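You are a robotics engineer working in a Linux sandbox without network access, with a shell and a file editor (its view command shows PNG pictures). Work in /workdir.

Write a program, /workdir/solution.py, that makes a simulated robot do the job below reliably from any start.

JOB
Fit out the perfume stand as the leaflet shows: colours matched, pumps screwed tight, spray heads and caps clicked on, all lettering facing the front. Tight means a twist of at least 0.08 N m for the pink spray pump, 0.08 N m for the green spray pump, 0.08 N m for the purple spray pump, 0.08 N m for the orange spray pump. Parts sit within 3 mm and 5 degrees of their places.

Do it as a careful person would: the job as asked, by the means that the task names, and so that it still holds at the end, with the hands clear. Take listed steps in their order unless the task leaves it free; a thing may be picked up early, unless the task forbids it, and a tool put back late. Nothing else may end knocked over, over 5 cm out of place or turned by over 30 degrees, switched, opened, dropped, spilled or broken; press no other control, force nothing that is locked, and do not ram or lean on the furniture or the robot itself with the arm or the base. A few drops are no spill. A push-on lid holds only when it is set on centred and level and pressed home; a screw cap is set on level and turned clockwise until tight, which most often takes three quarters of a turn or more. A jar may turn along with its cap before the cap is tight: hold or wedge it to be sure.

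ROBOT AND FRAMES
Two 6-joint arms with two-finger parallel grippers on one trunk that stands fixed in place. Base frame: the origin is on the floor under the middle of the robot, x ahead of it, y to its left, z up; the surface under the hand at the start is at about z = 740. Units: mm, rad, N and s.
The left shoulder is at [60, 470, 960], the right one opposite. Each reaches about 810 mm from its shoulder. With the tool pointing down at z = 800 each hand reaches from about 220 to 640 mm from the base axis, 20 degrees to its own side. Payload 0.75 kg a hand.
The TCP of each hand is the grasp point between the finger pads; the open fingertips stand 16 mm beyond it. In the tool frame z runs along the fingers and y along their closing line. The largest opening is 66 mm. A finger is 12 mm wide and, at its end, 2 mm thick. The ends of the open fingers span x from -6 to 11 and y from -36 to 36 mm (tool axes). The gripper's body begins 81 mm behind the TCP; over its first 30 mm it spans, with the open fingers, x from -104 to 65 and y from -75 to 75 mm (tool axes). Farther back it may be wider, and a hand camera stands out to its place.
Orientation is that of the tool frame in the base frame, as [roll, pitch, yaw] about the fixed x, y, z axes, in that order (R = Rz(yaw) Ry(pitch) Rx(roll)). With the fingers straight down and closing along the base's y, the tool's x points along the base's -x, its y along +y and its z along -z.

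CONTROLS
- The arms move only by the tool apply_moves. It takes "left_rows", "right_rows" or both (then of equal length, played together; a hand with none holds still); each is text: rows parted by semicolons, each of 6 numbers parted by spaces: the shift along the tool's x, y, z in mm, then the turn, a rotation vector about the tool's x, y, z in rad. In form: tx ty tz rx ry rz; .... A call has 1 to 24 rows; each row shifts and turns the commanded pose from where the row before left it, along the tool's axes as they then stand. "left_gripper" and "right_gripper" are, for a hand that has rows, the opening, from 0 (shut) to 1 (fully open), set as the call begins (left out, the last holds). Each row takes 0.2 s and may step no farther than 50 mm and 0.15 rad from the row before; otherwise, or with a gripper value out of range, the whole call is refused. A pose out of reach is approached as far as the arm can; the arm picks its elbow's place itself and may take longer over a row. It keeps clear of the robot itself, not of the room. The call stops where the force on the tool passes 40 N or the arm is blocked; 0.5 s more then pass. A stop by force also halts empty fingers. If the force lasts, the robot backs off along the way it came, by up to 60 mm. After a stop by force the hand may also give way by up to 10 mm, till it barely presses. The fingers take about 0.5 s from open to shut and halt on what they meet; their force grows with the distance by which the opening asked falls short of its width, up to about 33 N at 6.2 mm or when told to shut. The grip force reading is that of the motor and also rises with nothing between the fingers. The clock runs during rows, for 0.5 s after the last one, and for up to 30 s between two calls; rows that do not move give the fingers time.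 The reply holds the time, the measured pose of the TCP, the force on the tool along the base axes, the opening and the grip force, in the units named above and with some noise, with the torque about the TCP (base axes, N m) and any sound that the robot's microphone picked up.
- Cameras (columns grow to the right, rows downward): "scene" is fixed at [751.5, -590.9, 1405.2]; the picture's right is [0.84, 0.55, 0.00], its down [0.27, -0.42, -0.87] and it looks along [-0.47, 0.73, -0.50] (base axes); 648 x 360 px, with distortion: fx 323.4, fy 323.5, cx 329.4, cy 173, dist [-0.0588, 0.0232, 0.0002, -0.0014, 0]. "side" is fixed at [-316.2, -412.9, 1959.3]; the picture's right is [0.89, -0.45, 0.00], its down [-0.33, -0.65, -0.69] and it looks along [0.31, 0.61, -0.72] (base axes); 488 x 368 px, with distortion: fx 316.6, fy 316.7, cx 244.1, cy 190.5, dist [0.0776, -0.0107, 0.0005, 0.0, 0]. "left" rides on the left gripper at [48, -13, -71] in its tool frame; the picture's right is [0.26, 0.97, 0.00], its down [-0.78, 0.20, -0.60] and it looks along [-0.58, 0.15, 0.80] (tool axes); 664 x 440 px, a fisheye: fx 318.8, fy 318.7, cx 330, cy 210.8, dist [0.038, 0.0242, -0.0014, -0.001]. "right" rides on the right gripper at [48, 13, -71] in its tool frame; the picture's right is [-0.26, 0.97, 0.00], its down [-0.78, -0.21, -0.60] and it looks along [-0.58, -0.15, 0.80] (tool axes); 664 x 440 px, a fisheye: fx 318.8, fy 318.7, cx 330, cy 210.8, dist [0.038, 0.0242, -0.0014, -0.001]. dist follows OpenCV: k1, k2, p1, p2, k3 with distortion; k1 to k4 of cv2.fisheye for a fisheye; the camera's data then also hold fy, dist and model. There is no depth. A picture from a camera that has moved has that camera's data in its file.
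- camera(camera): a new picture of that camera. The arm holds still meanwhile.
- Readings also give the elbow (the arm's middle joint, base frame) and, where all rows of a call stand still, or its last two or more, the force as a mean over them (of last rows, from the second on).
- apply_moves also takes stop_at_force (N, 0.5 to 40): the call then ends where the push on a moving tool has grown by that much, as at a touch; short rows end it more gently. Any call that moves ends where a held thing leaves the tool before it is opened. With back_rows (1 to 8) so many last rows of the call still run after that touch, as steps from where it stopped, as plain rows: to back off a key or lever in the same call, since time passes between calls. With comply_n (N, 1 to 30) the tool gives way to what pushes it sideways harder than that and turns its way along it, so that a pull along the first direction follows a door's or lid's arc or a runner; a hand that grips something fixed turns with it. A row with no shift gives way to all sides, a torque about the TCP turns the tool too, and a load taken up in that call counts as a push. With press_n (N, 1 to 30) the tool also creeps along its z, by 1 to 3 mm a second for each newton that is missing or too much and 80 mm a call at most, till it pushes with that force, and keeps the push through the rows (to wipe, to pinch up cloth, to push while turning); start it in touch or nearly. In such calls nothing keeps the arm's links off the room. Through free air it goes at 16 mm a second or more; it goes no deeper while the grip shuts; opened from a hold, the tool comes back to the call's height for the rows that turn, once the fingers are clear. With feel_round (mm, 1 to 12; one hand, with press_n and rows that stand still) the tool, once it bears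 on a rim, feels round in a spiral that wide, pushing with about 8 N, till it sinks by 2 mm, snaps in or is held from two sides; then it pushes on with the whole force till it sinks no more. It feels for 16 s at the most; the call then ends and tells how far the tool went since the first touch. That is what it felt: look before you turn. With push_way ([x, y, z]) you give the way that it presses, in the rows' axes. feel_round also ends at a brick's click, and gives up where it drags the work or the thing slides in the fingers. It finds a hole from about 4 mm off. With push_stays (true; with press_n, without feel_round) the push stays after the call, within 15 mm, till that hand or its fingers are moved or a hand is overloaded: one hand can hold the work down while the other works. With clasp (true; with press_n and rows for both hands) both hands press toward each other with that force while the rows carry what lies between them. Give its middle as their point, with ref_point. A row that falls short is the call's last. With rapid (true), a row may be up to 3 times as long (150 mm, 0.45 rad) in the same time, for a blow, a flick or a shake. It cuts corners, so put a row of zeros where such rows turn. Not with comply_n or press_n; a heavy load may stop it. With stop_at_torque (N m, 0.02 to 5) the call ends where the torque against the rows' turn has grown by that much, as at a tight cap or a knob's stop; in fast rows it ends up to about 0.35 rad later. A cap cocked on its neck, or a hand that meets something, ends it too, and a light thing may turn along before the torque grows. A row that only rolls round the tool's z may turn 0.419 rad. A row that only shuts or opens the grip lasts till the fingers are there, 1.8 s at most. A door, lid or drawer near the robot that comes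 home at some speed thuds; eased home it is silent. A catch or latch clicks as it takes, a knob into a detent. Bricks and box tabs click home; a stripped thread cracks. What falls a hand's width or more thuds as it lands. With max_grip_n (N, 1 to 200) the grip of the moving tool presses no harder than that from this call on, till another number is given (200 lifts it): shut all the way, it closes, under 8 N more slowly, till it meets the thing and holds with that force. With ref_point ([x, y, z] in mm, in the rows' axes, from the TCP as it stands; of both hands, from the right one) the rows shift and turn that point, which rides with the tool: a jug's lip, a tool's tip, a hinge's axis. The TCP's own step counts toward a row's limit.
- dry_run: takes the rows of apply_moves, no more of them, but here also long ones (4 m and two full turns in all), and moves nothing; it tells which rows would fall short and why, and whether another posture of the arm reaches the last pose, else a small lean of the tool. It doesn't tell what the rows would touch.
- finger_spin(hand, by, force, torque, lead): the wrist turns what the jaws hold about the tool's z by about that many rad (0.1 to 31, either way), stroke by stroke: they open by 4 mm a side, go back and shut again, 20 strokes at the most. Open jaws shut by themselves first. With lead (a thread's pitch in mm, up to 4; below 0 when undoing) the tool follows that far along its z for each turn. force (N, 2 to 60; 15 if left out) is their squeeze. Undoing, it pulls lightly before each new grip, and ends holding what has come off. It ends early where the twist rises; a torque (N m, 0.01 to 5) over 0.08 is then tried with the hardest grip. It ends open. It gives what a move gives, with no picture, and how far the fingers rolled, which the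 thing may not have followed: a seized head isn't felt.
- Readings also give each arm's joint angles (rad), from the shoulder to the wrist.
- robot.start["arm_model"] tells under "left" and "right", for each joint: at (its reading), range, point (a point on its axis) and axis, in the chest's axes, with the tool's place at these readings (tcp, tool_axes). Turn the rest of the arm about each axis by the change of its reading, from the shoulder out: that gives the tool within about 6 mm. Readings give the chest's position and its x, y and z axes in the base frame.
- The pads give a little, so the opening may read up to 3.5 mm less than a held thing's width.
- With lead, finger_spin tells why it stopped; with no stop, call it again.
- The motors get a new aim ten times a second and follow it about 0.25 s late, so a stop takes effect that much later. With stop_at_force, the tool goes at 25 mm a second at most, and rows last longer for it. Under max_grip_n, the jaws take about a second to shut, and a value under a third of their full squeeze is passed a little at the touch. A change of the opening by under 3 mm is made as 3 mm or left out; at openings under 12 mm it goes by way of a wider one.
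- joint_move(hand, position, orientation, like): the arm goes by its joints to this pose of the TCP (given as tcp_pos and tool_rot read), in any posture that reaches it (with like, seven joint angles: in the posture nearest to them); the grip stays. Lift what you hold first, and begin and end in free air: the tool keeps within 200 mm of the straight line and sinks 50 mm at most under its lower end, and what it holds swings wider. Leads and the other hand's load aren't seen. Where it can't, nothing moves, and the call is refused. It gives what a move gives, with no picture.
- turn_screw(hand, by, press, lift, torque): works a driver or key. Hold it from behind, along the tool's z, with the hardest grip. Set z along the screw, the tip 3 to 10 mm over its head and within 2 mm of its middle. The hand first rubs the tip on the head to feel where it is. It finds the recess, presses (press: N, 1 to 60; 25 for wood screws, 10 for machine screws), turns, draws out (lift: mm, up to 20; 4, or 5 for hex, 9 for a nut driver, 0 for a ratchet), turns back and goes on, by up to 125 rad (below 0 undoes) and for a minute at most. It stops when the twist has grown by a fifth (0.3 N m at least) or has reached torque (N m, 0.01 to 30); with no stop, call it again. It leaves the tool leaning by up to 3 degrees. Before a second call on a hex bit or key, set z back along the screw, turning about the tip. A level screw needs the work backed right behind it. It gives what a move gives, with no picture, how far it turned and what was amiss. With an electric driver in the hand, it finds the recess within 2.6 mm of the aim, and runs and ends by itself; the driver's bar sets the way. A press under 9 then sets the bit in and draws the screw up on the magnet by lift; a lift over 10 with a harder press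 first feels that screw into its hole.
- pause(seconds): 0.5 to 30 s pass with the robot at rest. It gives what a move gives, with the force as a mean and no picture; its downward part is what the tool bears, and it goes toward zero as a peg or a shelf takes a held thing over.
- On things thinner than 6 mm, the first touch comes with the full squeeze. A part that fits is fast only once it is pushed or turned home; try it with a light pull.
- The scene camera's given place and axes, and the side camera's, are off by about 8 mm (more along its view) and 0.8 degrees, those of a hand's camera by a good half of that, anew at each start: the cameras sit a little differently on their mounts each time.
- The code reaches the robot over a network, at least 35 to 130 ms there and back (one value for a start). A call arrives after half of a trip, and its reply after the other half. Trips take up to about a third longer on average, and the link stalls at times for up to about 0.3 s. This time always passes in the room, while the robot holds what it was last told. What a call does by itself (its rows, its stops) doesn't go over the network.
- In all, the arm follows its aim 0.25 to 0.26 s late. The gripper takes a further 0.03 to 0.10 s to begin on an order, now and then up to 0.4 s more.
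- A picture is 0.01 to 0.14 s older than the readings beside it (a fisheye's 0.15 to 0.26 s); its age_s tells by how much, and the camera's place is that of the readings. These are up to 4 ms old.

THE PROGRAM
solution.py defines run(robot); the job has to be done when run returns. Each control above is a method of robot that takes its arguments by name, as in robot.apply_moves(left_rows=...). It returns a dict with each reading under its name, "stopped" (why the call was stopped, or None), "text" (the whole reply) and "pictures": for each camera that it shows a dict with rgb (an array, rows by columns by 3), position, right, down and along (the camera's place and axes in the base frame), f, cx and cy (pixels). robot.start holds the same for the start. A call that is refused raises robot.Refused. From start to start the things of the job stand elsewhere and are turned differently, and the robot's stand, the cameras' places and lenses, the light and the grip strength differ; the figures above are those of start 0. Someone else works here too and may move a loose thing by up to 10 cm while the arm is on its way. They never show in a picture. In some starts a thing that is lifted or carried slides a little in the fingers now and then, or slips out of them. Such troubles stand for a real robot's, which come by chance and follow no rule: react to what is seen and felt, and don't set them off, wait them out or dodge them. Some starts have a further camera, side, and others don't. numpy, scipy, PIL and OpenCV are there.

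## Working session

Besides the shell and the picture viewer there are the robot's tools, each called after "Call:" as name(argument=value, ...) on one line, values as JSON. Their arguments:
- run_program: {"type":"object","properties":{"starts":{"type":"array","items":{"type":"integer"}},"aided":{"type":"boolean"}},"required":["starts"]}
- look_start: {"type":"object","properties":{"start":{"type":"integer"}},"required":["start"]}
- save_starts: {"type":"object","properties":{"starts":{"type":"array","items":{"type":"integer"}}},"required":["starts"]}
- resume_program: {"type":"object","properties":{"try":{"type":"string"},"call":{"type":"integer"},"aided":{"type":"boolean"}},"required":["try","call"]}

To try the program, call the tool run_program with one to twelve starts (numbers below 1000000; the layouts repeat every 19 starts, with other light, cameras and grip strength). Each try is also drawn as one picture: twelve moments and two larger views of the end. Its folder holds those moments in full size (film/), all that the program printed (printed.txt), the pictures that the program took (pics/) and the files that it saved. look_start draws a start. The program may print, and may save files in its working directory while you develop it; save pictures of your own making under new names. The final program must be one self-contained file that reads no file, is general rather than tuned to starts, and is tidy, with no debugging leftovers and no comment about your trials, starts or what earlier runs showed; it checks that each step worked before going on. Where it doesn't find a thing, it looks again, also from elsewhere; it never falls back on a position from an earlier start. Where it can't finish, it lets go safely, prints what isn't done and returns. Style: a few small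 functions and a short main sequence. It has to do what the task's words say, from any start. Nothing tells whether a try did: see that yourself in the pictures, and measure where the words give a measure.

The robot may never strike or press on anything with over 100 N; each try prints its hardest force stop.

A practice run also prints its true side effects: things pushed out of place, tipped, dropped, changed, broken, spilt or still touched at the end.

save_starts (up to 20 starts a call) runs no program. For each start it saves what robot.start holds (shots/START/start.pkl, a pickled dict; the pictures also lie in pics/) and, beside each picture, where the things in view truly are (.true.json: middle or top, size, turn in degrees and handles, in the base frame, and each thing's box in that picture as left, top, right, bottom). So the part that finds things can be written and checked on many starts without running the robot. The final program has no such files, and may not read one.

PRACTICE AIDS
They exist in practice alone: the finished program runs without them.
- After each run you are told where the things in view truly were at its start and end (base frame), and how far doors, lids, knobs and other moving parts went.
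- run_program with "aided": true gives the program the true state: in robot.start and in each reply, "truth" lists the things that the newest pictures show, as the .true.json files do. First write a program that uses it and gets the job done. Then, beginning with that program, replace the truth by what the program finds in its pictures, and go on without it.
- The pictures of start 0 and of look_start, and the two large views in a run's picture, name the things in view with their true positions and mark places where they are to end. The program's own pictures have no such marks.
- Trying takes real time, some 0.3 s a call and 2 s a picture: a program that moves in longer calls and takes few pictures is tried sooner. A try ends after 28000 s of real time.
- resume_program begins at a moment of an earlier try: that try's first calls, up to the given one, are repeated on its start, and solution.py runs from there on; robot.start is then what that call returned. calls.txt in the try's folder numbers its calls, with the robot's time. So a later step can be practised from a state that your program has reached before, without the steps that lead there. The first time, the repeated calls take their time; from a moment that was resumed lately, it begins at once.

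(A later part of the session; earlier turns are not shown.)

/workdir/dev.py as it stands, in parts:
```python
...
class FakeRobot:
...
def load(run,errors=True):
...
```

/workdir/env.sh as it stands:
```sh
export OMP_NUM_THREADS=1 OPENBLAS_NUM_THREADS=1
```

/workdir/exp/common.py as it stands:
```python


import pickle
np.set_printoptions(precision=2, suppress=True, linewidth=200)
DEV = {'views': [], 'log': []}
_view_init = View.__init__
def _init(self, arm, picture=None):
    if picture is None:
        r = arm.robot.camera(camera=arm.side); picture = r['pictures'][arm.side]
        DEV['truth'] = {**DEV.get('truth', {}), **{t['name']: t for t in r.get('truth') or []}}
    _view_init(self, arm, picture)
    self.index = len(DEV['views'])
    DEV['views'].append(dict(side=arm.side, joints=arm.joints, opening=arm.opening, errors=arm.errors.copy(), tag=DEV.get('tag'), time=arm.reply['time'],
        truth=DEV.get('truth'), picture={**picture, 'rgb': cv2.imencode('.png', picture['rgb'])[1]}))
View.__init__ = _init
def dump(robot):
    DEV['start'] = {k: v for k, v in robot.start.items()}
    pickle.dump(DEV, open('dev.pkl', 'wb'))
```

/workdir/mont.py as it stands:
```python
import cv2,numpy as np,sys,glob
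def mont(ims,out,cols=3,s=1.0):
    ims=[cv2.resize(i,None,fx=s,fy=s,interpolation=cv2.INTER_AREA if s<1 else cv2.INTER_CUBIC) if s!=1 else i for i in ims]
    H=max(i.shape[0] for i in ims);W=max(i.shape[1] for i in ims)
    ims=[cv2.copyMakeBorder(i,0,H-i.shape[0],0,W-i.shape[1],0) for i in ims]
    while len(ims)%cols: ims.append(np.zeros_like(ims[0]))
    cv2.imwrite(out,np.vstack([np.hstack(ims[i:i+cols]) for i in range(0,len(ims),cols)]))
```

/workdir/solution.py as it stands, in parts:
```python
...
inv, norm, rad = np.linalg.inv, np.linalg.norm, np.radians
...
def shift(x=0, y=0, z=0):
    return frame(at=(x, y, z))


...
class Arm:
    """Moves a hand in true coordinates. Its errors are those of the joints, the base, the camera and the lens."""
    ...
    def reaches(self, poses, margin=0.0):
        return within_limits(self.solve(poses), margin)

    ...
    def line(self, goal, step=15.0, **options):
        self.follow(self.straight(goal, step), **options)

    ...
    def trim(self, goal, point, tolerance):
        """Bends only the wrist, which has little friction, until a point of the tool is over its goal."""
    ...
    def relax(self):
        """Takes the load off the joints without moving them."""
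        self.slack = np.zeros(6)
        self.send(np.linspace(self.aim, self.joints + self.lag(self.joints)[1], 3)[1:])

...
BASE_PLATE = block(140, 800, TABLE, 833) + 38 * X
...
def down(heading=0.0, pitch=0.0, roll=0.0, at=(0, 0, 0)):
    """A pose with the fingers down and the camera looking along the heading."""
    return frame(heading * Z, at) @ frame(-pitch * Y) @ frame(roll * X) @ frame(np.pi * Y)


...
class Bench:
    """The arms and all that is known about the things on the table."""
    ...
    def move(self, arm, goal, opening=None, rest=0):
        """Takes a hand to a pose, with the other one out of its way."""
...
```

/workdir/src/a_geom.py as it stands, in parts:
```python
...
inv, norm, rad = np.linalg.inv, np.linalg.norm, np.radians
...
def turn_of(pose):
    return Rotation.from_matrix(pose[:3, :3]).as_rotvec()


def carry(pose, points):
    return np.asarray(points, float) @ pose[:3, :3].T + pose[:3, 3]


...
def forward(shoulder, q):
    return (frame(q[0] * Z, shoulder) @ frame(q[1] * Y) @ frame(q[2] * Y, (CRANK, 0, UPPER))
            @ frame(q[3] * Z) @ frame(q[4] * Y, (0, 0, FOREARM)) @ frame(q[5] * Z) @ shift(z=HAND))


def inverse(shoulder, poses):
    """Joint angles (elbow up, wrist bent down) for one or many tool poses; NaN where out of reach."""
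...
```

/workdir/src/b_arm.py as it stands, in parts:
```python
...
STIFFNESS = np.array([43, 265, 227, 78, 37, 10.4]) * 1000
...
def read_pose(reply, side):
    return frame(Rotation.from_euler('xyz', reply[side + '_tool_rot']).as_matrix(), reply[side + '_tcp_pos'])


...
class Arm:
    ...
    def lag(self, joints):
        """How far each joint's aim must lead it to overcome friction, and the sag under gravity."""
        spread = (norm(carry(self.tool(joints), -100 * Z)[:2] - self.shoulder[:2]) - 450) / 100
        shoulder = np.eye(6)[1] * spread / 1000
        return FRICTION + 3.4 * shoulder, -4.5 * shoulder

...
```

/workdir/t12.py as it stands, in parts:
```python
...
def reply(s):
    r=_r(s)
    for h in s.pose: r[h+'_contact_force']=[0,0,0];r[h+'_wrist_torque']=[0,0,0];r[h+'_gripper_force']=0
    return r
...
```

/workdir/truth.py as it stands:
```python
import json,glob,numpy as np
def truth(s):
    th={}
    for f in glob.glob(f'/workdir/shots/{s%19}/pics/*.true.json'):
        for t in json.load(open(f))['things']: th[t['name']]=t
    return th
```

```bash
cd /workdir && . env.sh; cat > t13.py <<'E'
from dev import *
SH={'left':np.array([60,470,960.]),'right':np.array([60,-470,960.])}
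np.set_printoptions(precision=1)
def jac(sh,q):
    P=forward(sh,q);J=[]
    for e in np.eye(6):
        Q=forward(sh,q+1e-5*e);J.append(np.r_[(Q[:3,3]-P[:3,3])/1000,turn_of(Q@inv(P))]/1e-5)
    return np.array(J)
f=lambda a:np.array2string(a,formatter={'float':'{:6.1f}'.format})
for run in ('008_start4','008_start7'):
 L=pickle.load(open(f'runs/{run}/log.pkl','rb'))
 for h in SH:
    q=np.array([inverse(SH[h],read_pose(r,h)) for _,_,r in L]);c=np.array([inverse(SH[h],cmd[h]) for _,cmd,r in L])
    tau=np.array([-jac(SH[h],qq)@np.r_[r[h+'_contact_force'],r[h+'_wrist_torque']] for qq,(_,_,r) in zip(q,L)])
    lagf=1e6*tau/STIFFNESS
    dq=np.diff(q,axis=0,prepend=q[:1]);rr=np.array([(norm(carry(read_pose(r,h),-100*Z)[:2]-SH[h][:2])-450)/100 for _,_,r in L])
    print(run,h)
    for j in range(6):
        m=abs(dq[:,j])>.006;m[:93]=False
        A=np.c_[np.ones(len(q)),rr,np.sign(dq[:,j]),np.sign(dq[:,j])*rr][m]
        x=np.linalg.lstsq(A,lagf[m,j],rcond=None)[0]
        y=np.linalg.lstsq(A,1000*(c-q)[m,j],rcond=None)[0]
        B=np.c_[lagf[:93,j],np.ones(93)];z=np.linalg.lstsq(B,1000*(c-q)[:93,j],rcond=None)[0]
        print(j+1,'force-lag',f(x),'res %.1f'%(A@x-lagf[m,j]).std(),' cmd-lag',f(y),'res %.1f'%(A@y-1000*(c-q)[m,j]).std(),' local slope',z.round(2).tolist(),'res %.1f'%(B@z-1000*(c-q)[:93,j]).std())
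    if run=='008_start4' and h=='left':
        for i in range(0,40): print(L[i][0],f(1000*(c-q)[i]),f(lagf[i]),f(1000*(c-q)[i]-lagf[i]))
E
timeout 100 python t13.py
```

```text
008_start4 left
1 force-lag [  -4.0   -2.8    6.7    1.3] res 11.0  cmd-lag [  -3.2    1.1    3.4    0.5] res 3.9  local slope [0.06, -1.2] res 1.2
2 force-lag [  -3.4   -1.1    1.3    0.5] res 3.6  cmd-lag [  -7.3   -5.1   19.5    3.6] res 3.3  local slope [3.38, -10.06] res 10.8
3 force-lag [  -0.6   -0.4   15.0    0.8] res 3.2  cmd-lag [  -0.3    2.1    7.6   -0.5] res 3.5  local slope [0.25, 0.89] res 2.3
4 force-lag [   1.7    1.1    1.6    1.4] res 3.1  cmd-lag [  15.7   -4.8    0.4    0.9] res 11.9  local slope [0.01, 9.22] res 0.4
5 force-lag [ -24.8  -17.0  -27.1   -8.0] res 37.2  cmd-lag [  -1.7   -3.2    4.8    0.1] res 5.5  local slope [-0.02, -0.23] res 1.7
6 force-lag [  -0.1   -0.1   -0.4   -0.0] res 4.6  cmd-lag [  -7.1    6.1    0.9   -1.2] res 12.6  local slope [0.07, -5.72] res 0.9
go [  -0.3  -28.0   11.5    8.7   -4.5   -3.4] [   0.5    1.6   20.0   -0.4   89.4    1.2] [  -0.8  -29.6   -8.6    9.0  -93.9   -4.6]
zero [  -0.8  -28.0   10.4    8.6   -5.5   -5.9] [   1.0    1.6   20.5   -0.1   90.5    2.2] [  -1.7  -29.6  -10.1    8.7  -95.9   -8.1]
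zero [  -0.8  -27.4   10.0    8.6   -5.7   -6.0] [  -1.5    1.8   19.6   -0.8   86.0    2.2] [   0.7  -29.2   -9.6    9.4  -91.7   -8.1]
zero [  -1.0  -26.8    8.4    8.6   -4.7   -6.2] [  -1.0    1.2   19.3   -0.3   83.2   -1.6] [   0.0  -28.0  -10.9    8.9  -87.9   -4.5]
zero [  -0.9  -24.8    4.6    8.6   -0.8   -6.1] [   4.0    2.1   20.4    2.0   85.0    1.1] [  -4.9  -26.9  -15.8    6.6  -85.8   -7.2]
zero [  -1.1  -24.6    4.2    8.6   -0.7   -6.3] [  -4.2    1.9   19.4   -0.3   82.0    0.1] [   3.2  -26.5  -15.2    8.9  -82.7   -6.4]
zero [  -0.9  -24.2    4.0    8.6   -0.8   -6.1] [  -3.6    0.4   17.6   -0.6   78.5   -1.7] [   2.7  -24.6  -13.6    9.2  -79.3   -4.4]
zero [  -0.9  -22.4    1.0    8.6    2.3   -6.2] [   7.1   -0.0   16.8    2.3   76.0    0.1] [  -8.0  -22.4  -15.9    6.3  -73.7   -6.3]
zero [  -0.9  -22.3    1.2    8.6    2.0   -6.2] [   5.9    0.7   16.8    2.1   74.7    3.0] [  -6.8  -23.0  -15.7    6.5  -72.7   -9.2]
down [  -0.9  -21.6    5.5    8.6   -3.0   -6.2] [   4.7   -1.4   11.1    1.8   51.6    0.2] [  -5.6  -20.2   -5.6    6.8  -54.7   -6.4]
down [  -1.0  -19.0    6.2    8.7   -2.3   -6.3] [   0.1    1.6   17.9    1.0   74.5    3.1] [  -1.1  -20.6  -11.6    7.6  -76.8   -9.4]
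down [  -0.8  -17.1    2.1    8.7    0.9   -4.2] [  -3.4    2.7   18.3   -0.4   72.4    0.2] [   2.6  -19.8  -16.2    9.1  -71.5   -4.4]
down [  -0.9  -15.7    4.7    8.7   -0.0   -4.3] [  -6.3    2.8   17.8   -0.6   70.2    0.2] [   5.4  -18.5  -13.1    9.4  -70.2   -4.4]
down [  -0.7  -15.1    4.0    8.7   -2.0   -4.1] [  -4.0    1.2   17.3   -0.1   72.7    6.0] [   3.3  -16.3  -13.3    8.8  -74.7  -10.1]
down [  -1.7  -13.5    2.1    8.8    0.3   -5.2] [   1.3    3.6   18.3    0.6   69.4    1.2] [  -3.0  -17.1  -16.2    8.2  -69.1   -6.4]
down [  -2.0  -10.7   -2.8    8.7    0.4   -5.5] [   8.0    3.3   19.0    2.4   72.7    2.2] [ -10.0  -13.9  -21.7    6.3  -72.3   -7.7]
down [  -2.0   -9.9    0.7    8.8   -1.9   -5.6] [  -1.2    2.8   13.7   -0.6   49.3   -2.6] [  -0.9  -12.7  -13.0    9.4  -51.2   -3.0]
down [  -1.9   -8.7    2.3    8.8   -0.7   -5.5] [   0.1    4.8   17.2    1.1   59.7    2.1] [  -2.1  -13.5  -14.9    7.7  -60.4   -7.6]
down [  -2.0   -7.4    5.0    8.8   -2.7   -5.6] [  14.0    4.1   16.6    4.0   59.5    2.1] [ -16.0  -11.5  -11.6    4.8  -62.2   -7.8]
down [  -2.2   -5.9    4.8    8.8   -2.9   -5.8] [   6.3    3.8   13.0    2.4   42.2    3.1] [  -8.4   -9.7   -8.2    6.4  -45.1   -9.0]
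down [  -2.1   -3.5    2.2    8.9   -0.8   -5.8] [  -7.4    6.0   16.7   -1.6   52.3   -0.7] [   5.3   -9.5  -14.5   10.5  -53.0   -5.1]
down [  -2.4   -1.7    4.4    8.9   -0.8   -6.2] [   5.7    4.6   13.6    2.0   42.6    2.2] [  -8.1   -6.3   -9.2    6.9  -43.4   -8.4]
down [  -2.5   -0.0    5.5    8.9   -1.6   -6.3] [   2.2    6.6   14.3    1.0   39.4    1.2] [  -4.7   -6.6   -8.7    8.0  -41.0   -7.5]
down [  -2.3    0.4    8.3    8.9   -3.8   -6.1] [   3.0    5.5   12.4    1.1   34.6    0.2] [  -5.3   -5.1   -4.1    7.8  -38.3   -6.4]
down [  -2.1    2.4    5.1    9.0   -2.5   -6.0] [   3.3    6.7   13.3    1.3   34.0    2.2] [  -5.4   -4.3   -8.2    7.7  -36.5   -8.2]
down [  -2.5    3.1    6.0    9.0   -2.2   -6.4] [  -7.7    7.4   14.0   -1.3   34.8    0.3] [   5.2   -4.3   -7.9   10.3  -37.0   -6.7]
down [  -2.7    5.2    4.6    9.0   -0.9   -6.7] [  -1.3    6.5   11.1    0.2   25.5    1.2] [  -1.4   -1.2   -6.5    8.8  -26.4   -7.9]
down [  -1.9    6.4    5.8    9.0   -1.3   -5.9] [   0.8    8.2   13.0    0.2   27.7    1.2] [  -2.6   -1.8   -7.2    8.8  -29.0   -7.1]
down [  -2.1    8.2    5.0    9.0   -2.3   -6.1] [   7.2    6.3    9.7    2.3   18.8    3.2] [  -9.3    1.9   -4.7    6.7  -21.0   -9.3]
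down [  -2.1    9.2    7.2    9.1   -2.4   -4.2] [  -2.9    7.8   10.6   -1.0   17.6   -0.8] [   0.8    1.4   -3.4   10.1  -20.1   -3.4]
down [  -2.5   10.5    6.2    9.1   -2.7   -4.6] [  -7.3    7.6   11.3   -0.6   21.8    1.3] [   4.8    2.8   -5.1    9.6  -24.5   -5.9]
down [  -2.4   12.1    7.7    9.1   -3.8   -4.6] [   0.7    6.7    9.5    0.3   16.2   -0.7] [  -3.1    5.4   -1.8    8.8  -20.0   -3.9]
down [  -2.8   14.5   -0.4    9.1    1.8   -5.0] [  10.6    7.3    7.8    2.4    6.8    2.1] [ -13.3    7.1   -8.1    6.8   -5.0   -7.1]
down [  -3.0   15.9    1.8    9.2    1.2   -6.3] [   8.1    7.2    8.6    2.5   10.5    3.2] [ -11.1    8.8   -6.8    6.7   -9.3   -9.5]
zero [  -2.5   14.3    2.4    9.1    0.3   -5.8] [   4.2    7.3    7.3    1.1    4.6    1.2] [  -6.7    7.0   -4.9    8.0   -4.3   -7.0]
zero [  -2.6   13.4    2.1    9.1   -0.6   -5.9] [  -3.9    4.9    4.4   -0.8   -1.5   -1.7] [   1.3    8.5   -2.3    9.9    0.9   -4.2]
zero [  -2.6   13.1    1.5    9.1    0.3   -5.9] [   5.5    6.8    4.6    1.4   -5.3    0.2] [  -8.0    6.3   -3.0    7.7    5.6   -6.1]
zero [  -2.6   12.5    1.1    9.1    0.3   -5.9] [   3.0    5.1    2.6    0.7   -8.9    1.1] [  -5.6    7.4   -1.5    8.5    9.2   -7.0]
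down3 [  -2.9   15.4    0.6    9.1   -2.1   -6.2] [   6.2    4.3    3.7    2.3   -2.7    4.1] [  -9.0   11.1   -3.1    6.9    0.6  -10.3]
down3 [  -2.9   15.7    2.4    9.2    0.7   -6.3] [  -3.5    6.4    8.1   -0.5   10.1    0.3] [   0.6    9.4   -5.6    9.7   -9.4   -6.6]
008_start4 right
1 force-lag [   0.4    0.4    8.4    4.1] res 13.7  cmd-lag [   0.7    0.1    2.1   -0.3] res 3.6  local slope [0.1, -2.05] res 1.5
2 force-lag [  -2.7   -1.2   -2.7   -2.5] res 3.2  cmd-lag [ -11.9   -5.7   18.3    2.7] res 3.0  local slope [0.55, 0.58] res 2.2
3 force-lag [  -1.4   -0.6   18.3    3.0] res 3.1  cmd-lag [   5.0    1.3    8.6   -0.2] res 3.4  local slope [0.31, 3.65] res 2.2
4 force-lag [  -0.1    0.1    0.9    0.9] res 3.5  cmd-lag [   8.5    3.0    6.9    1.5] res 9.4  local slope [-0.11, 10.33] res 1.2
5 force-lag [  -8.3  -13.3  -52.8  -33.0] res 41.5  cmd-lag [  -6.7   -1.8    5.3    0.3] res 3.7  local slope [-0.0, -2.16] res 2.1
6 force-lag [   0.1   -0.0   -0.3    1.6] res 4.8  cmd-lag [  -3.0   -1.1    5.9    0.2] res 7.9  local slope [0.09, -7.72] res 1.7
008_start7 left
1 force-lag [  -5.0   -3.3    7.2    0.9] res 11.4  cmd-lag [  -2.7   -0.2    3.2    0.0] res 4.4  local slope [0.07, -0.59] res 1.6
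2 force-lag [  -3.2   -1.1    1.5    0.5] res 3.5  cmd-lag [  -7.3   -3.7   20.7    4.5] res 3.4  local slope [2.07, -6.14] res 8.5
3 force-lag [  -1.7   -1.0   14.3    0.6] res 2.8  cmd-lag [  -0.3    1.1    7.3   -0.5] res 3.3  local slope [0.19, 8.25] res 2.1
4 force-lag [   1.2    0.6    1.4    1.2] res 3.1  cmd-lag [  17.3    1.1    4.5    2.2] res 13.8  local slope [0.06, 5.77] res 0.4
5 force-lag [ -27.5  -19.1  -26.6   -8.2] res 35.8  cmd-lag [  -0.8   -2.2    5.7    0.8] res 4.3  local slope [0.01, -8.3] res 2.2
6 force-lag [  -2.0   -1.2    1.9    2.0] res 4.5  cmd-lag [  -9.7    1.0    3.0   -0.9] res 13.3  local slope [0.25, -3.2] res 1.5
008_start7 right
1 force-lag [   0.8    0.6   10.2    4.9] res 11.7  cmd-lag [   2.6   -1.6    3.0    0.1] res 3.7  local slope [0.11, 1.03] res 1.5
2 force-lag [  -3.0   -1.7   -1.3   -2.1] res 2.7  cmd-lag [ -10.1   -2.7   19.7    4.0] res 4.6  local slope [0.72, 2.74] res 2.0
3 force-lag [  -1.4   -1.0   16.8    3.0] res 2.8  cmd-lag [   4.0    3.1    8.3   -0.1] res 3.7  local slope [0.45, 4.09] res 1.7
4 force-lag [   0.0    0.2    0.3    0.5] res 3.4  cmd-lag [ -14.6    2.6    3.0    2.4] res 10.5  local slope [0.26, -9.84] res 1.1
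5 force-lag [  -4.2  -12.5  -46.8  -30.5] res 39.8  cmd-lag [  -3.4   -1.7    3.8   -0.5] res 5.9  local slope [-0.1, -3.37] res 1.5
6 force-lag [   0.6   -0.2    0.6    1.0] res 3.8  cmd-lag [   8.4   -3.6    4.1    0.9] res 10.0  local slope [0.3, 3.83] res 1.2
```

```bash
cd /workdir && . env.sh; cat > exp/e6.py <<'E'
_send=Arm.send
def send(self,aims,rest=0,**o):
    a0,j0,s0=self.aim,self.joints,self.slack.copy()
    r=_send(self,aims,rest,**o)
    DEV['log'].append(dict(tag=DEV.get('tag'),side=self.side,aim0=a0,j0=j0,aims=np.array(aims),slack=self.slack.copy(),joints=self.joints,goal=DEV.get('goal'),reply={k:v for k,v in self.reply.items() if k not in('pictures','truth')}))
    return r
Arm.send=send
def run(robot):
    bench=Bench(robot);bench.floor[:]=748;bench.fixtures=[BASE_PLATE]
    rng=np.random.default_rng(int(robot.start['left_tcp_pos'][0]*10))
    try:
      for arm in bench.arms:
        for i in range(6):
            while 1:
                at=np.array([rng.uniform(280,560),arm.sign*rng.uniform(-60,400),865]);b=np.arctan2(*(at-arm.shoulder)[1::-1])
                tool=down(b+rng.uniform(-.6,.6),rad(rng.choice([0,0,10,20,30])),0,at)
                if arm.reaches(np.array([tool,shift(z=70)@tool,tool@shift(-15,28,-55)]),.05).all():break
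            DEV['goal']=tool;DEV['tag']='look'
            bench.move(arm,tool@shift(-15,28,-55),rest=2);bench.move(arm,tool@shift(-15,-28,-55),rest=2)
            DEV['tag']='hover';bench.move(arm,shift(z=rng.choice([20,40,60]))@tool)
            try:
                DEV['tag']='line1';arm.line(shift(z=6)@tool,10)
                DEV['tag']='trim1';arm.trim(tool,10*Z,1.5)
                DEV['tag']='line2';arm.line(tool,3)
                DEV['tag']='trim2';arm.trim(tool,10*Z,.4)
            except Trouble as e: pass
            DEV['tag']='wait';arm.send([],3)
            DEV['tag']='up';arm.line(shift(z=30)@arm.tool(),8)
    finally: dump(robot)
E
cat src/*.py exp/common.py exp/e6.py > solution.py
```

```text
(no output)
```

Call:
run_program(starts=[0,4,7])

```text
start 0: the program ran to its end; ended at 172 s after 128 calls; force stops 0; side effects: none; picture: runs/013_start0/film.png
truly, at the start (base frame, mm): tester stand middle [395.0, 93.0, 755.0], turned 110.0 degrees; pink perfume bottle middle [543.0, 400.0, 775.0], turned -121.0 degrees; green perfume bottle middle [356.0, 369.0, 783.0], turned -77.0 degrees; purple perfume bottle middle [480.0, 330.0, 783.0], turned 9.0 degrees; orange perfume bottle middle [368.0, 310.0, 783.0], turned -134.0 degrees; name plate middle [315.0, 358.0, 760.0], turned -91.0 degrees; pink spray pump middle [490.0, -138.0, 791.0], turned -90.0 degrees; pink spray head middle [350.0, -228.0, 755.0], turned -90.0 degrees; pink perfume cap middle [415.0, -183.0, 767.0], turned -90.0 degrees; green spray pump middle [490.0, -228.0, 791.0], turned -90.0 degrees; green spray head middle [350.0, -93.0, 755.0], turned -90.0 degrees; green perfume cap middle [415.0, -138.0, 767.0], turned -90.0 degrees; purple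 spray pump middle [490.0, -93.0, 791.0], turned -90.0 degrees; purple spray head middle [350.0, -182.0, 755.0], turned -90.0 degrees; purple perfume cap middle [415.0, -228.0, 767.0], turned -90.0 degrees; orange spray pump middle [490.0, -183.0, 791.0], turned -90.0 degrees
truly, at the end (base frame, mm): tester stand middle [395.0, 93.0, 755.0], turned 110.0 degrees; pink perfume bottle middle [543.0, 400.0, 775.0], turned -121.0 degrees; green perfume bottle middle [356.0, 369.0, 783.0], turned -77.0 degrees; purple perfume bottle middle [480.0, 330.0, 783.0], turned 9.0 degrees; orange perfume bottle middle [368.0, 310.0, 783.0], turned -134.0 degrees; name plate middle [315.0, 358.0, 760.0], turned -91.0 degrees; pink spray pump middle [490.0, -138.0, 791.0], turned -90.0 degrees; pink spray head middle [350.0, -228.0, 755.0], turned -90.0 degrees; pink perfume cap middle [415.0, -183.0, 767.0], turned -90.0 degrees; green spray pump middle [490.0, -228.0, 791.0], turned -90.0 degrees; green spray head middle [350.0, -93.0, 755.0], turned -90.0 degrees; green perfume cap middle [415.0, -138.0, 767.0], turned -90.0 degrees; purple spray pump middle [490.0, -93.0, 791.0], turned -90.0 degrees; purple spray head middle [350.0, -182.0, 755.0], turned -90.0 degrees; purple perfume cap middle [415.0, -228.0, 767.0], turned -90.0 degrees; orange spray pump middle [490.0, -183.0, 791.0], turned -90.0 degrees

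start 4: the program ran to its end; ended at 164 s after 123 calls; force stops 0; side effects: none; picture: runs/013_start4/film.png
truly, at the start (base frame, mm): tester stand middle [320.0, -74.0, 755.0], turned -90.0 degrees; pink perfume bottle middle [411.0, 70.0, 775.0], turned -166.0 degrees; green perfume bottle middle [344.0, 259.0, 783.0], turned 49.0 degrees; purple perfume bottle middle [397.0, 147.0, 783.0], turned -95.0 degrees; orange perfume bottle middle [298.0, 179.0, 783.0], turned -176.0 degrees; name plate middle [216.0, 220.0, 760.0], turned -98.0 degrees; pink spray pump middle [375.0, -290.0, 791.0], turned -93.0 degrees; pink spray head middle [231.0, -373.0, 755.0], turned -93.0 degrees; pink perfume cap middle [298.0, -331.0, 767.0], turned -93.0 degrees; green spray pump middle [371.0, -380.0, 791.0], turned -93.0 degrees; green spray head middle [237.0, -238.0, 755.0], turned -93.0 degrees; green perfume cap middle [300.0, -286.0, 767.0], turned -93.0 degrees; purple spray pump middle [377.0, -245.0, 791.0], turned -93.0 degrees; purple spray head middle [233.0, -328.0, 755.0], turned -93.0 degrees; purple perfume cap middle [296.0, -376.0, 767.0], turned -93.0 degrees; orange spray pump middle [373.0, -335.0, 791.0], turned -93.0 degrees
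truly, at the end (base frame, mm): tester stand middle [320.0, -74.0, 755.0], turned -90.0 degrees; pink perfume bottle middle [411.0, 70.0, 775.0], turned -166.0 degrees; green perfume bottle middle [344.0, 259.0, 783.0], turned 49.0 degrees; purple perfume bottle middle [397.0, 147.0, 783.0], turned -95.0 degrees; orange perfume bottle middle [298.0, 179.0, 783.0], turned -176.0 degrees; name plate middle [216.0, 220.0, 760.0], turned -98.0 degrees; pink spray pump middle [375.0, -290.0, 791.0], turned -93.0 degrees; pink spray head middle [231.0, -373.0, 755.0], turned -93.0 degrees; pink perfume cap middle [298.0, -331.0, 767.0], turned -93.0 degrees; green spray pump middle [371.0, -380.0, 791.0], turned -93.0 degrees; green spray head middle [237.0, -238.0, 755.0], turned -93.0 degrees; green perfume cap middle [300.0, -286.0, 767.0], turned -93.0 degrees; purple spray pump middle [377.0, -245.0, 791.0], turned -93.0 degrees; purple spray head middle [233.0, -328.0, 755.0], turned -93.0 degrees; purple perfume cap middle [296.0, -376.0, 767.0], turned -93.0 degrees; orange spray pump middle [373.0, -335.0, 791.0], turned -93.0 degrees

start 7: the program ran to its end; ended at 177 s after 130 calls; force stops 0; side effects: none; picture: runs/013_start7/film.png
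truly, at the start (base frame, mm): tester stand middle [413.0, 46.0, 755.0], turned -83.0 degrees; pink perfume bottle middle [519.0, 353.0, 783.0], turned 125.0 degrees; green perfume bottle middle [465.0, 271.0, 783.0], turned -88.0 degrees; purple perfume bottle middle [582.0, 318.0, 756.0], turned -136.0 degrees; orange perfume bottle middle [394.0, 267.0, 783.0], turned -74.0 degrees; name plate middle [335.0, 290.0, 760.0], turned -90.0 degrees; pink spray pump middle [488.0, -182.0, 791.0], turned -90.0 degrees; pink spray head middle [348.0, -271.0, 755.0], turned -90.0 degrees; pink perfume cap middle [413.0, -227.0, 767.0], turned -90.0 degrees; green spray pump middle [488.0, -272.0, 791.0], turned -90.0 degrees; green spray head middle [349.0, -136.0, 755.0], turned -90.0 degrees; green perfume cap middle [413.0, -182.0, 767.0], turned -90.0 degrees; purple spray pump middle [489.0, -137.0, 791.0], turned -90.0 degrees; purple spray head middle [348.0, -226.0, 755.0], turned -90.0 degrees; purple perfume cap middle [413.0, -272.0, 767.0], turned -90.0 degrees; orange spray pump middle [488.0, -227.0, 791.0], turned -90.0 degrees
truly, at the end (base frame, mm): tester stand middle [413.0, 46.0, 755.0], turned -83.0 degrees; pink perfume bottle middle [519.0, 353.0, 783.0], turned 125.0 degrees; green perfume bottle middle [465.0, 271.0, 783.0], turned -88.0 degrees; purple perfume bottle middle [582.0, 318.0, 756.0], turned -136.0 degrees; orange perfume bottle middle [394.0, 267.0, 783.0], turned -74.0 degrees; name plate middle [335.0, 290.0, 760.0], turned -90.0 degrees; pink spray pump middle [488.0, -182.0, 791.0], turned -90.0 degrees; pink spray head middle [348.0, -271.0, 755.0], turned -90.0 degrees; pink perfume cap middle [413.0, -227.0, 767.0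], turned -90.0 degrees; green spray pump middle [488.0, -272.0, 791.0], turned -90.0 degrees; green spray head middle [349.0, -136.0, 755.0], turned -90.0 degrees; green perfume cap middle [413.0, -182.0, 767.0], turned -90.0 degrees; purple spray pump middle [489.0, -137.0, 791.0], turned -90.0 degrees; purple spray head middle [348.0, -226.0, 755.0], turned -90.0 degrees; purple perfume cap middle [413.0, -272.0, 767.0], turned -90.0 degrees; orange spray pump middle [488.0, -227.0, 791.0], turned -90.0 degrees
```

```bash
cd /workdir && . env.sh; cat > t14.py <<'E'
from dev import *
f=lambda a:np.array2string(np.array(a),formatter={'float':'{:6.1f}'.format})
D=pickle.load(open(f'runs/013_start{sys.argv[1]}/dev.pkl','rb'))
arms={h:Arm(FakeRobot(D['start']),h) for h in('left','right')}
for l in D['log'][:int(sys.argv[2])]:
    a=arms[l['side']];T=a.tool(l['joints'])
    aim=l['aims'][-1] if len(l['aims']) else l['aim0']
    band,sag=a.lag(l['joints'])
    want=aim-sag-l['slack']*band
    print('%-5s'%l['tag'],'%5.1f'%l['reply']['time'],'pos',f(T[:3,3]-l['goal'][:3,3]),'dq',f(1000*(l['joints']-l['j0'])[:3]),'err',f(1000*(l['joints']-want)),f(T[:3,3]-a.tool(want)[:3,3]),l['slack'].round(1)[:3].tolist(),'Fz %.0f'%l['reply'][l['side']+'_contact_force'][2]) if l['tag']!='look' else 0
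E
timeout 100 python t14.py 4 70
```

```text
hover   7.8 pos [  -0.0    0.6   39.4] dq [  44.8 -117.1  274.0] err [   2.6    2.4   -3.3   -6.6    5.1    1.7] [  -0.1    0.5   -0.6] [1.0, -1.0, 1.0] Fz 0
line1   9.1 pos [   0.1   -1.0    7.5] dq [  -4.7   19.6   71.4] err [  -2.1    0.9   -6.4    3.4    3.3   -3.1] [   0.1   -1.0    1.5] [-1.0, 1.0, 1.0] Fz 5
line2  10.3 pos [  -0.7    0.3   -1.4] dq [   1.7    3.5   23.0] err [   0.4   -0.8    6.1   -1.0   -4.1   -0.2] [  -0.4    0.5   -1.4] [1.0, 1.0, 1.0] Fz 4
trim2  11.2 pos [   0.3    0.9   -2.5] dq [   1.5    0.4    3.3] err [   1.5    0.4    3.3   -0.5   -2.0    7.5] [   0.3    0.9   -1.2] [0.9, 1.0, 1.0] Fz 3
trim2  11.9 pos [  -0.2    0.5   -4.2] dq [   0.5    1.6    2.5] err [   0.5    1.6    2.5   -1.1   -1.7   -4.2] [  -0.2    0.4   -1.7] [0.4, 1.0, 1.0] Fz 2
trim2  12.8 pos [   0.2   -0.3   -4.2] dq [   0.3    0.5   -0.5] err [   0.3    0.5   -0.5   -1.7   -1.7    3.3] [   0.1   -0.4   -0.1] [0.2, 0.9, 1.0] Fz 4
trim2  13.7 pos [  -0.6    0.5   -5.1] dq [   0.2   -2.1    6.7] err [   0.2   -2.1    6.7   -1.3   -4.0   -2.9] [  -0.6    0.5   -0.8] [0.1, 0.9, 1.0] Fz 3
wait   14.8 pos [  -1.1    0.9   -5.5] dq [  -0.2    0.3    0.4] err [  -0.2    0.3    0.4   -0.3    2.5   -1.1] [  -0.5    0.4   -0.4] [0.1, 0.9, 1.0] Fz 2
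up     16.2 pos [  -0.7   -0.3   27.1] dq [  -0.2  -20.2  -72.1] err [  -0.2    3.8  -16.0   -1.7   11.3   -0.9] [   0.4   -1.2    2.7] [0.1, -1.0, -1.0] Fz -6
hover  22.8 pos [   0.5    0.6   20.8] dq [  79.0   24.2   93.6] err [   4.1   -1.7   -0.7   -5.0    0.2    6.3] [   0.5    0.5    0.8] [1.0, 1.0, 1.0] Fz 5
line1  23.8 pos [   0.2    0.4    6.3] dq [  -3.3   29.4   14.0] err [   0.8    2.5   -4.9    0.8    7.4   -0.0] [   0.2    0.4    0.3] [-1.0, 1.0, 1.0] Fz 5
line2  24.9 pos [   0.2   -0.2   -0.6] dq [  -3.3   11.4   10.6] err [  -3.3    2.6   -1.5    4.0    0.1   -3.6] [   0.1   -0.6   -0.6] [-1.0, 1.0, 1.0] Fz 5
wait   26.1 pos [  -0.1   -0.1   -1.0] dq [   0.0   -0.1    1.8] err [   0.0   -0.1    1.8    0.0   -1.7    0.0] [  -0.3    0.1   -0.4] [-1.0, 1.0, 1.0] Fz 4
up     27.5 pos [   0.2   -0.1   28.3] dq [  -1.3  -52.1  -39.0] err [  -1.3    1.6    0.4    3.1   -2.6   -3.5] [   0.3   -0.0   -0.7] [-1.0, -1.0, -1.0] Fz -7
hover  32.8 pos [   0.6   -0.8   21.3] dq [  59.4   42.1   53.4] err [  -2.2   -1.1   -2.6    2.2    0.8   -5.7] [   0.6   -0.8    1.3] [1.0, 1.0, 1.0] Fz 4
line1  33.8 pos [   0.3    0.3    6.0] dq [   2.2   20.0   22.3] err [   0.0   -0.8    1.7    1.7   -3.7   -3.1] [   0.3    0.3   -0.0] [1.0, 1.0, 1.0] Fz 5
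line2  35.0 pos [  -0.1    1.2   -0.9] dq [   4.7   11.6    5.2] err [   4.7    1.9   -0.1   -8.3    1.2   15.9] [  -0.1    1.0   -0.9] [1.0, 1.0, 1.0] Fz 4
trim2  35.7 pos [  -0.1    0.8   -1.8] dq [  -0.0    0.7    2.5] err [  -0.0    0.7    2.5    3.8   -3.3   -7.4] [  -0.1    0.7   -1.0] [1.0, 1.0, 1.0] Fz 4
trim2  36.5 pos [  -0.2   -0.4   -2.2] dq [  -0.2    1.2   -0.3] err [  -0.2    1.2   -0.3   -3.1    0.7    5.4] [  -0.2   -0.5   -0.5] [1.0, 1.0, 1.0] Fz 3
trim2  37.3 pos [  -0.1    0.9   -2.2] dq [   1.6   -0.2    0.2] err [   1.6   -0.2    0.2   -0.3    0.4    1.3] [   0.0    0.7    0.0] [1.0, 0.9, 1.0] Fz 2
trim2  38.1 pos [  -0.2    0.7   -2.4] dq [   0.0    0.8   -0.7] err [   0.0    0.8   -0.7    3.0    2.4   -5.6] [  -0.2    0.5   -0.3] [0.5, 0.9, 1.0] Fz 2
wait   39.2 pos [  -0.5   -0.2   -2.6] dq [  -0.8    0.2    0.4] err [  -0.8    0.2    0.4   -3.3   -0.0    0.2] [  -0.3   -0.9   -0.2] [0.5, 0.9, 1.0] Fz 2
up     40.6 pos [   1.2   -0.0   27.6] dq [  -0.3  -36.1  -49.9] err [  -0.3    6.1  -11.5    4.1    7.6   -0.8] [   1.7    0.2    0.3] [0.5, -1.0, -1.0] Fz -7
hover  46.3 pos [  -0.4   -0.9   20.7] dq [  57.8   10.3  109.4] err [  -0.3   -1.2   -0.5   -4.7   -0.9   -0.7] [  -0.4   -0.9    0.7] [1.0, 1.0, 1.0] Fz 5
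line1  47.3 pos [   0.8    0.3    6.2] dq [   1.8   23.0   14.6] err [   1.8    0.9   -2.4    0.1    1.7    0.7] [   0.9    0.5    0.2] [1.0, 1.0, 1.0] Fz 5
line2  48.4 pos [   0.1    0.1   -0.3] dq [  -1.3    9.1    8.7] err [  -0.4    0.7   -0.1    0.9   -0.1   -4.4] [  -0.1   -0.0   -0.3] [-1.0, 1.0, 1.0] Fz 5
wait   49.6 pos [  -0.1    0.2   -0.8] dq [  -0.7    0.6    0.8] err [  -0.7    0.6    0.8    2.2   -0.2   -0.6] [  -0.2    0.1   -0.5] [-0.9, 1.0, 1.0] Fz 4
up     51.0 pos [  -2.0   -0.2   27.7] dq [  -0.3  -44.2  -32.3] err [  -0.3    0.2    3.5   -9.9   -1.1   10.2] [  -1.9   -0.4   -1.5] [-0.9, -1.0, -1.0] Fz -7
hover  56.1 pos [   0.8   -0.9   19.8] dq [  57.3   18.8   94.1] err [   0.8    4.0   -6.3   -4.4    1.9    3.7] [   0.8   -0.9   -0.2] [1.0, 1.0, 1.0] Fz 4
line1  57.1 pos [   0.8    2.8    6.4] dq [   4.9   11.1   27.5] err [   4.9   -1.9    1.8   -1.2    1.7    3.1] [   0.6    2.4    0.4] [1.0, 1.0, 1.0] Fz 5
trim1  57.9 pos [  -0.3    1.3    5.3] dq [  -0.2    0.8    2.5] err [  -0.2    0.8    2.5    5.6    0.2    0.3] [  -0.3    1.2   -1.2] [1.0, 1.0, 1.0] Fz 4
line2  58.9 pos [  -0.3   -1.7    1.5] dq [  -8.2    6.9    1.8] err [  -2.8   -1.9   -1.5   -0.7   -0.0    0.4] [  -0.3   -1.7    1.5] [-1.0, 1.0, 1.0] Fz 4
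trim2  59.6 pos [  -1.4    0.2    0.0] dq [  -0.7    1.7    1.2] err [  -0.7    1.7    1.2   -0.7    3.8    2.2] [  -1.3    0.2   -1.4] [-1.0, 1.0, 1.0] Fz 2
trim2  60.4 pos [  -0.7   -0.6    0.1] dq [  -2.1   -0.4    1.1] err [  -2.1   -0.4    1.1    1.9   -0.1   -9.6] [  -0.6   -0.5   -0.1] [-0.8, 0.9, 0.9] Fz 3
trim2  61.1 pos [   0.3   -0.0   -0.3] dq [  -0.5   -0.2    2.3] err [  -0.5   -0.2    2.3    3.3   -5.0    5.1] [   0.4    0.1   -0.5] [-0.8, 0.9, 0.7] Fz 2
trim2  61.9 pos [  -2.5   -0.1   -2.3] dq [   0.1    2.2    1.7] err [   0.1    2.2    1.7   -7.6    6.6    5.3] [  -2.4    0.0   -1.9] [-0.6, 0.9, 0.7] Fz 0
wait   63.2 pos [  -2.5   -0.2   -2.3] dq [   0.2    1.4   -2.8] err [   0.2    1.4   -2.8   -1.1    3.4   -6.2] [   0.0   -0.1    0.0] [-0.6, 0.9, 0.5] Fz 1
up     64.6 pos [  -1.7   -1.6   28.4] dq [  -0.1  -37.0  -42.5] err [  -0.1   -0.5   -0.9   -4.6   -5.7   -4.3] [   0.8   -1.5    0.7] [-0.6, -1.0, -1.0] Fz -7
hover  69.3 pos [   0.0   -0.2   60.6] dq [  68.7   36.0  -67.6] err [   3.1   -0.4   -0.8  -10.6    1.5    4.0] [   0.0   -0.2    0.6] [1.0, 1.0, -1.0] Fz -1
line1  71.1 pos [   0.7   -0.9    5.7] dq [  -3.0   86.7   66.9] err [   0.1    5.1   -8.1    0.5    6.4   -0.8] [   0.7   -0.9   -0.3] [-1.0, 1.0, 1.0] Fz 5
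line2  72.0 pos [  -0.4   -0.8    0.6] dq [  -2.4    5.0   12.6] err [  -2.4   -0.4   -1.8    3.1    1.4   -3.2] [  -0.4   -0.8    0.6] [-1.0, 1.0, 1.0] Fz 5
trim2  72.8 pos [  -1.3    0.2   -1.0] dq [   0.3    0.5    4.7] err [   0.3    0.5    4.7   -7.7   -2.9    5.1] [  -1.3    0.3   -1.4] [-1.0, 1.0, 1.0] Fz 5
trim2  73.6 pos [   0.3    1.0   -1.7] dq [   0.2   -0.1    3.8] err [   0.2   -0.1    3.8    6.1   -4.7   -1.4] [   0.4    1.0   -1.0] [-1.0, 1.0, 1.0] Fz 4
trim2  74.3 pos [  -1.2   -0.5   -1.6] dq [  -0.7    0.0    0.6] err [  -0.7    0.0    0.6   -6.2    1.3    5.1] [  -1.1   -0.5   -0.2] [-1.0, 1.0, 1.0] Fz 3
trim2  75.1 pos [   0.2    0.5   -2.2] dq [   0.1   -0.2    3.1] err [   0.1   -0.2    3.1    3.3   -4.9   -4.9] [   0.3    0.5   -0.6] [-0.8, 1.0, 0.9] Fz 3
wait   76.2 pos [   0.3    0.7   -2.5] dq [  -0.4   -0.0    1.2] err [  -0.4   -0.0    1.2    2.9   -2.1   -2.6] [   0.1    0.2   -0.3] [-0.8, 1.0, 0.9] Fz 4
up     77.6 pos [   1.5   -0.3   28.7] dq [  -0.6  -49.2  -40.3] err [  -0.6    1.1   -6.0    3.8    1.5   -1.1] [   1.2   -1.0    1.2] [-0.8, -1.0, -1.0] Fz -8
hover  88.3 pos [   0.7    1.1   40.6] dq [  55.8  -28.1  101.7] err [   0.3    1.4   -4.2   -1.6   -0.2    1.0] [   0.8    1.0    0.6] [1.0, -1.0, 1.0] Fz -0
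line1  89.7 pos [  -1.9    0.1    6.1] dq [   1.5   43.7   57.6] err [   1.5   -4.0    6.8    5.1   -4.8   -9.3] [  -1.8   -0.0    0.1] [1.0, 1.0, 1.0] Fz 6
trim1  90.4 pos [  -1.2   -1.1    3.7] dq [   0.0    4.6    0.7] err [   0.0    4.6    0.7    1.6    4.6   -2.9] [  -1.1   -1.1   -2.5] [0.5, 1.0, 1.0] Fz 4
trim1  91.2 pos [   1.0   -1.0    3.7] dq [  -0.1    0.3   -0.0] err [  -0.1    0.3   -0.0   -9.2    0.9   11.7] [   1.1   -1.0   -0.2] [0.5, 1.0, 0.9] Fz 4
trim1  91.9 pos [  -0.8    0.7    3.5] dq [   1.3    0.2    1.2] err [   1.3    0.2    1.2    2.5   -3.1    1.5] [  -0.7    0.7   -0.3] [0.5, 1.0, 0.9] Fz 2
line2  92.9 pos [   1.2    1.8    2.7] dq [  -4.4    7.5   -9.4] err [  -1.3   -1.2   -7.6    3.7    3.0   -3.9] [   1.2    1.8    2.7] [-1.0, 1.0, -1.0] Fz 1
trim2  93.6 pos [   1.2    0.4    2.4] dq [   0.8   -0.8    1.7] err [   0.8   -0.8    1.7   -6.9   -7.6    2.4] [   1.2    0.3    0.0] [-1.0, 1.0, -1.0] Fz 1
```

```bash
cd /workdir && . env.sh; cat > exp/e7.py <<'E'
def run(robot):
    bench=Bench(robot);bench.floor[:]=748;bench.fixtures=[BASE_PLATE]
    n=int(robot.start['left_tcp_pos'][0]*10)
    arm=bench.arms[n%2]
    try:
        for at,lean in (((400,120,880),0),((480,0,880),25)):
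            at=np.array(at)*[1,arm.sign,1];b=np.arctan2(*(at-arm.shoulder)[1::-1])
            tool=down(b+.3,rad(lean),0,at)
            bench.move(arm,shift(z=20)@tool);arm.line(tool,5);arm.relax()
            for j in (4,3,5,0,1,2):
                base=arm.aim.copy();band=arm.lag(arm.joints)[0][j];step=.003
                xs=[band+step*k for k in range(0,6)]+[-band+step*k for k in range(5,-2,-1)]+[-step]
                DEV['log'].append((j,None,arm.joints,arm.tool(),arm.reply))
                for x in xs:
                    arm.send([base+x*np.eye(6)[j]]);DEV['log'].append((j,x,arm.joints,arm.tool(),arm.reply))
    finally: dump(robot)
E
cat src/*.py exp/common.py exp/e7.py > solution.py
```

```text
(no output)
```

Call:
run_program(starts=[1,5], aided=true)

```text
start 1: the program ran to its end; ended at 146 s after 175 calls; force stops 0; side effects: none; picture: runs/014_start1/film.png
truly, at the start (base frame, mm): tester stand middle [416.0, 142.0, 755.0], turned -108.0 degrees; pink perfume bottle middle [561.0, 455.0, 775.0], turned 112.0 degrees; green perfume bottle middle [415.0, 447.0, 783.0], turned -123.0 degrees; purple perfume bottle middle [453.0, 357.0, 783.0], turned -132.0 degrees; orange perfume bottle middle [346.0, 313.0, 783.0], turned -26.0 degrees; name plate middle [277.0, 388.0, 760.0], turned -95.0 degrees; pink spray pump middle [440.0, -88.0, 791.0], turned -90.0 degrees; pink spray head middle [300.0, -178.0, 755.0], turned -90.0 degrees; pink perfume cap middle [365.0, -133.0, 767.0], turned -90.0 degrees; green spray pump middle [440.0, -178.0, 791.0], turned -90.0 degrees; green spray head middle [300.0, -43.0, 755.0], turned -90.0 degrees; green perfume cap middle [365.0, -88.0, 767.0], turned -90.0 degrees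; purple spray pump middle [440.0, -43.0, 791.0], turned -90.0 degrees; purple spray head middle [300.0, -132.0, 755.0], turned -90.0 degrees; purple perfume cap middle [365.0, -178.0, 767.0], turned -90.0 degrees; orange spray pump middle [440.0, -133.0, 791.0], turned -90.0 degrees
truly, at the end (base frame, mm): tester stand middle [416.0, 142.0, 755.0], turned -108.0 degrees; pink perfume bottle middle [561.0, 455.0, 775.0], turned 112.0 degrees; green perfume bottle middle [415.0, 447.0, 783.0], turned -123.0 degrees; purple perfume bottle middle [453.0, 357.0, 783.0], turned -132.0 degrees; orange perfume bottle middle [346.0, 313.0, 783.0], turned -26.0 degrees; name plate middle [277.0, 388.0, 760.0], turned -95.0 degrees; pink spray pump middle [440.0, -88.0, 791.0], turned -90.0 degrees; pink spray head middle [300.0, -178.0, 755.0], turned -90.0 degrees; pink perfume cap middle [365.0, -133.0, 767.0], turned -90.0 degrees; green spray pump middle [440.0, -178.0, 791.0], turned -90.0 degrees; green spray head middle [300.0, -43.0, 755.0], turned -90.0 degrees; green perfume cap middle [365.0, -88.0, 767.0], turned -90.0 degrees; purple spray pump middle [440.0, -43.0, 791.0], turned -90.0 degrees; purple spray head middle [300.0, -132.0, 755.0], turned -90.0 degrees; purple perfume cap middle [365.0, -178.0, 767.0], turned -90.0 degrees; orange spray pump middle [440.0, -133.0, 791.0], turned -90.0 degrees

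start 5: the program ran to its end; ended at 155 s after 175 calls; force stops 0; side effects: none; picture: runs/014_start5/film.png
truly, at the start (base frame, mm): tester stand middle [367.0, 44.0, 755.0], turned -95.0 degrees; pink perfume bottle middle [490.0, 370.0, 756.0], turned 100.0 degrees; green perfume bottle middle [280.0, 343.0, 783.0], turned -80.0 degrees; purple perfume bottle middle [425.0, 235.0, 783.0], turned 143.0 degrees; orange perfume bottle middle [278.0, 187.0, 756.0], turned -24.0 degrees; name plate middle [236.0, 309.0, 760.0], turned -91.0 degrees; pink spray pump middle [384.0, -175.0, 791.0], turned -88.0 degrees; pink spray head middle [236.0, -276.0, 755.0], turned -38.0 degrees; pink perfume cap middle [310.0, -222.0, 767.0], turned -88.0 degrees; green spray pump middle [387.0, -265.0, 791.0], turned -88.0 degrees; green spray head middle [243.0, -134.0, 755.0], turned -88.0 degrees; green perfume cap middle [309.0, -177.0, 767.0], turned -88.0 degrees; purple spray pump middle [383.0, -130.0, 791.0], turned -88.0 degrees; purple spray head middle [245.0, -224.0, 755.0], turned -88.0 degrees; purple perfume cap middle [312.0, -267.0, 767.0], turned -88.0 degrees; orange spray pump middle [385.0, -220.0, 791.0], turned -88.0 degrees
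truly, at the end (base frame, mm): tester stand middle [367.0, 44.0, 755.0], turned -95.0 degrees; pink perfume bottle middle [490.0, 370.0, 756.0], turned 100.0 degrees; green perfume bottle middle [280.0, 343.0, 783.0], turned -80.0 degrees; purple perfume bottle middle [425.0, 235.0, 783.0], turned 143.0 degrees; orange perfume bottle middle [278.0, 187.0, 756.0], turned -24.0 degrees; name plate middle [236.0, 309.0, 760.0], turned -91.0 degrees; pink spray pump middle [384.0, -175.0, 791.0], turned -88.0 degrees; pink spray head middle [236.0, -276.0, 755.0], turned -38.0 degrees; pink perfume cap middle [310.0, -222.0, 767.0], turned -88.0 degrees; green spray pump middle [387.0, -265.0, 791.0], turned -88.0 degrees; green spray head middle [243.0, -134.0, 755.0], turned -88.0 degrees; green perfume cap middle [309.0, -177.0, 767.0], turned -88.0 degrees; purple spray pump middle [383.0, -130.0, 791.0], turned -88.0 degrees; purple spray head middle [245.0, -224.0, 755.0], turned -88.0 degrees; purple perfume cap middle [312.0, -267.0, 767.0], turned -88.0 degrees; orange spray pump middle [385.0, -220.0, 791.0], turned -88.0 degrees
```

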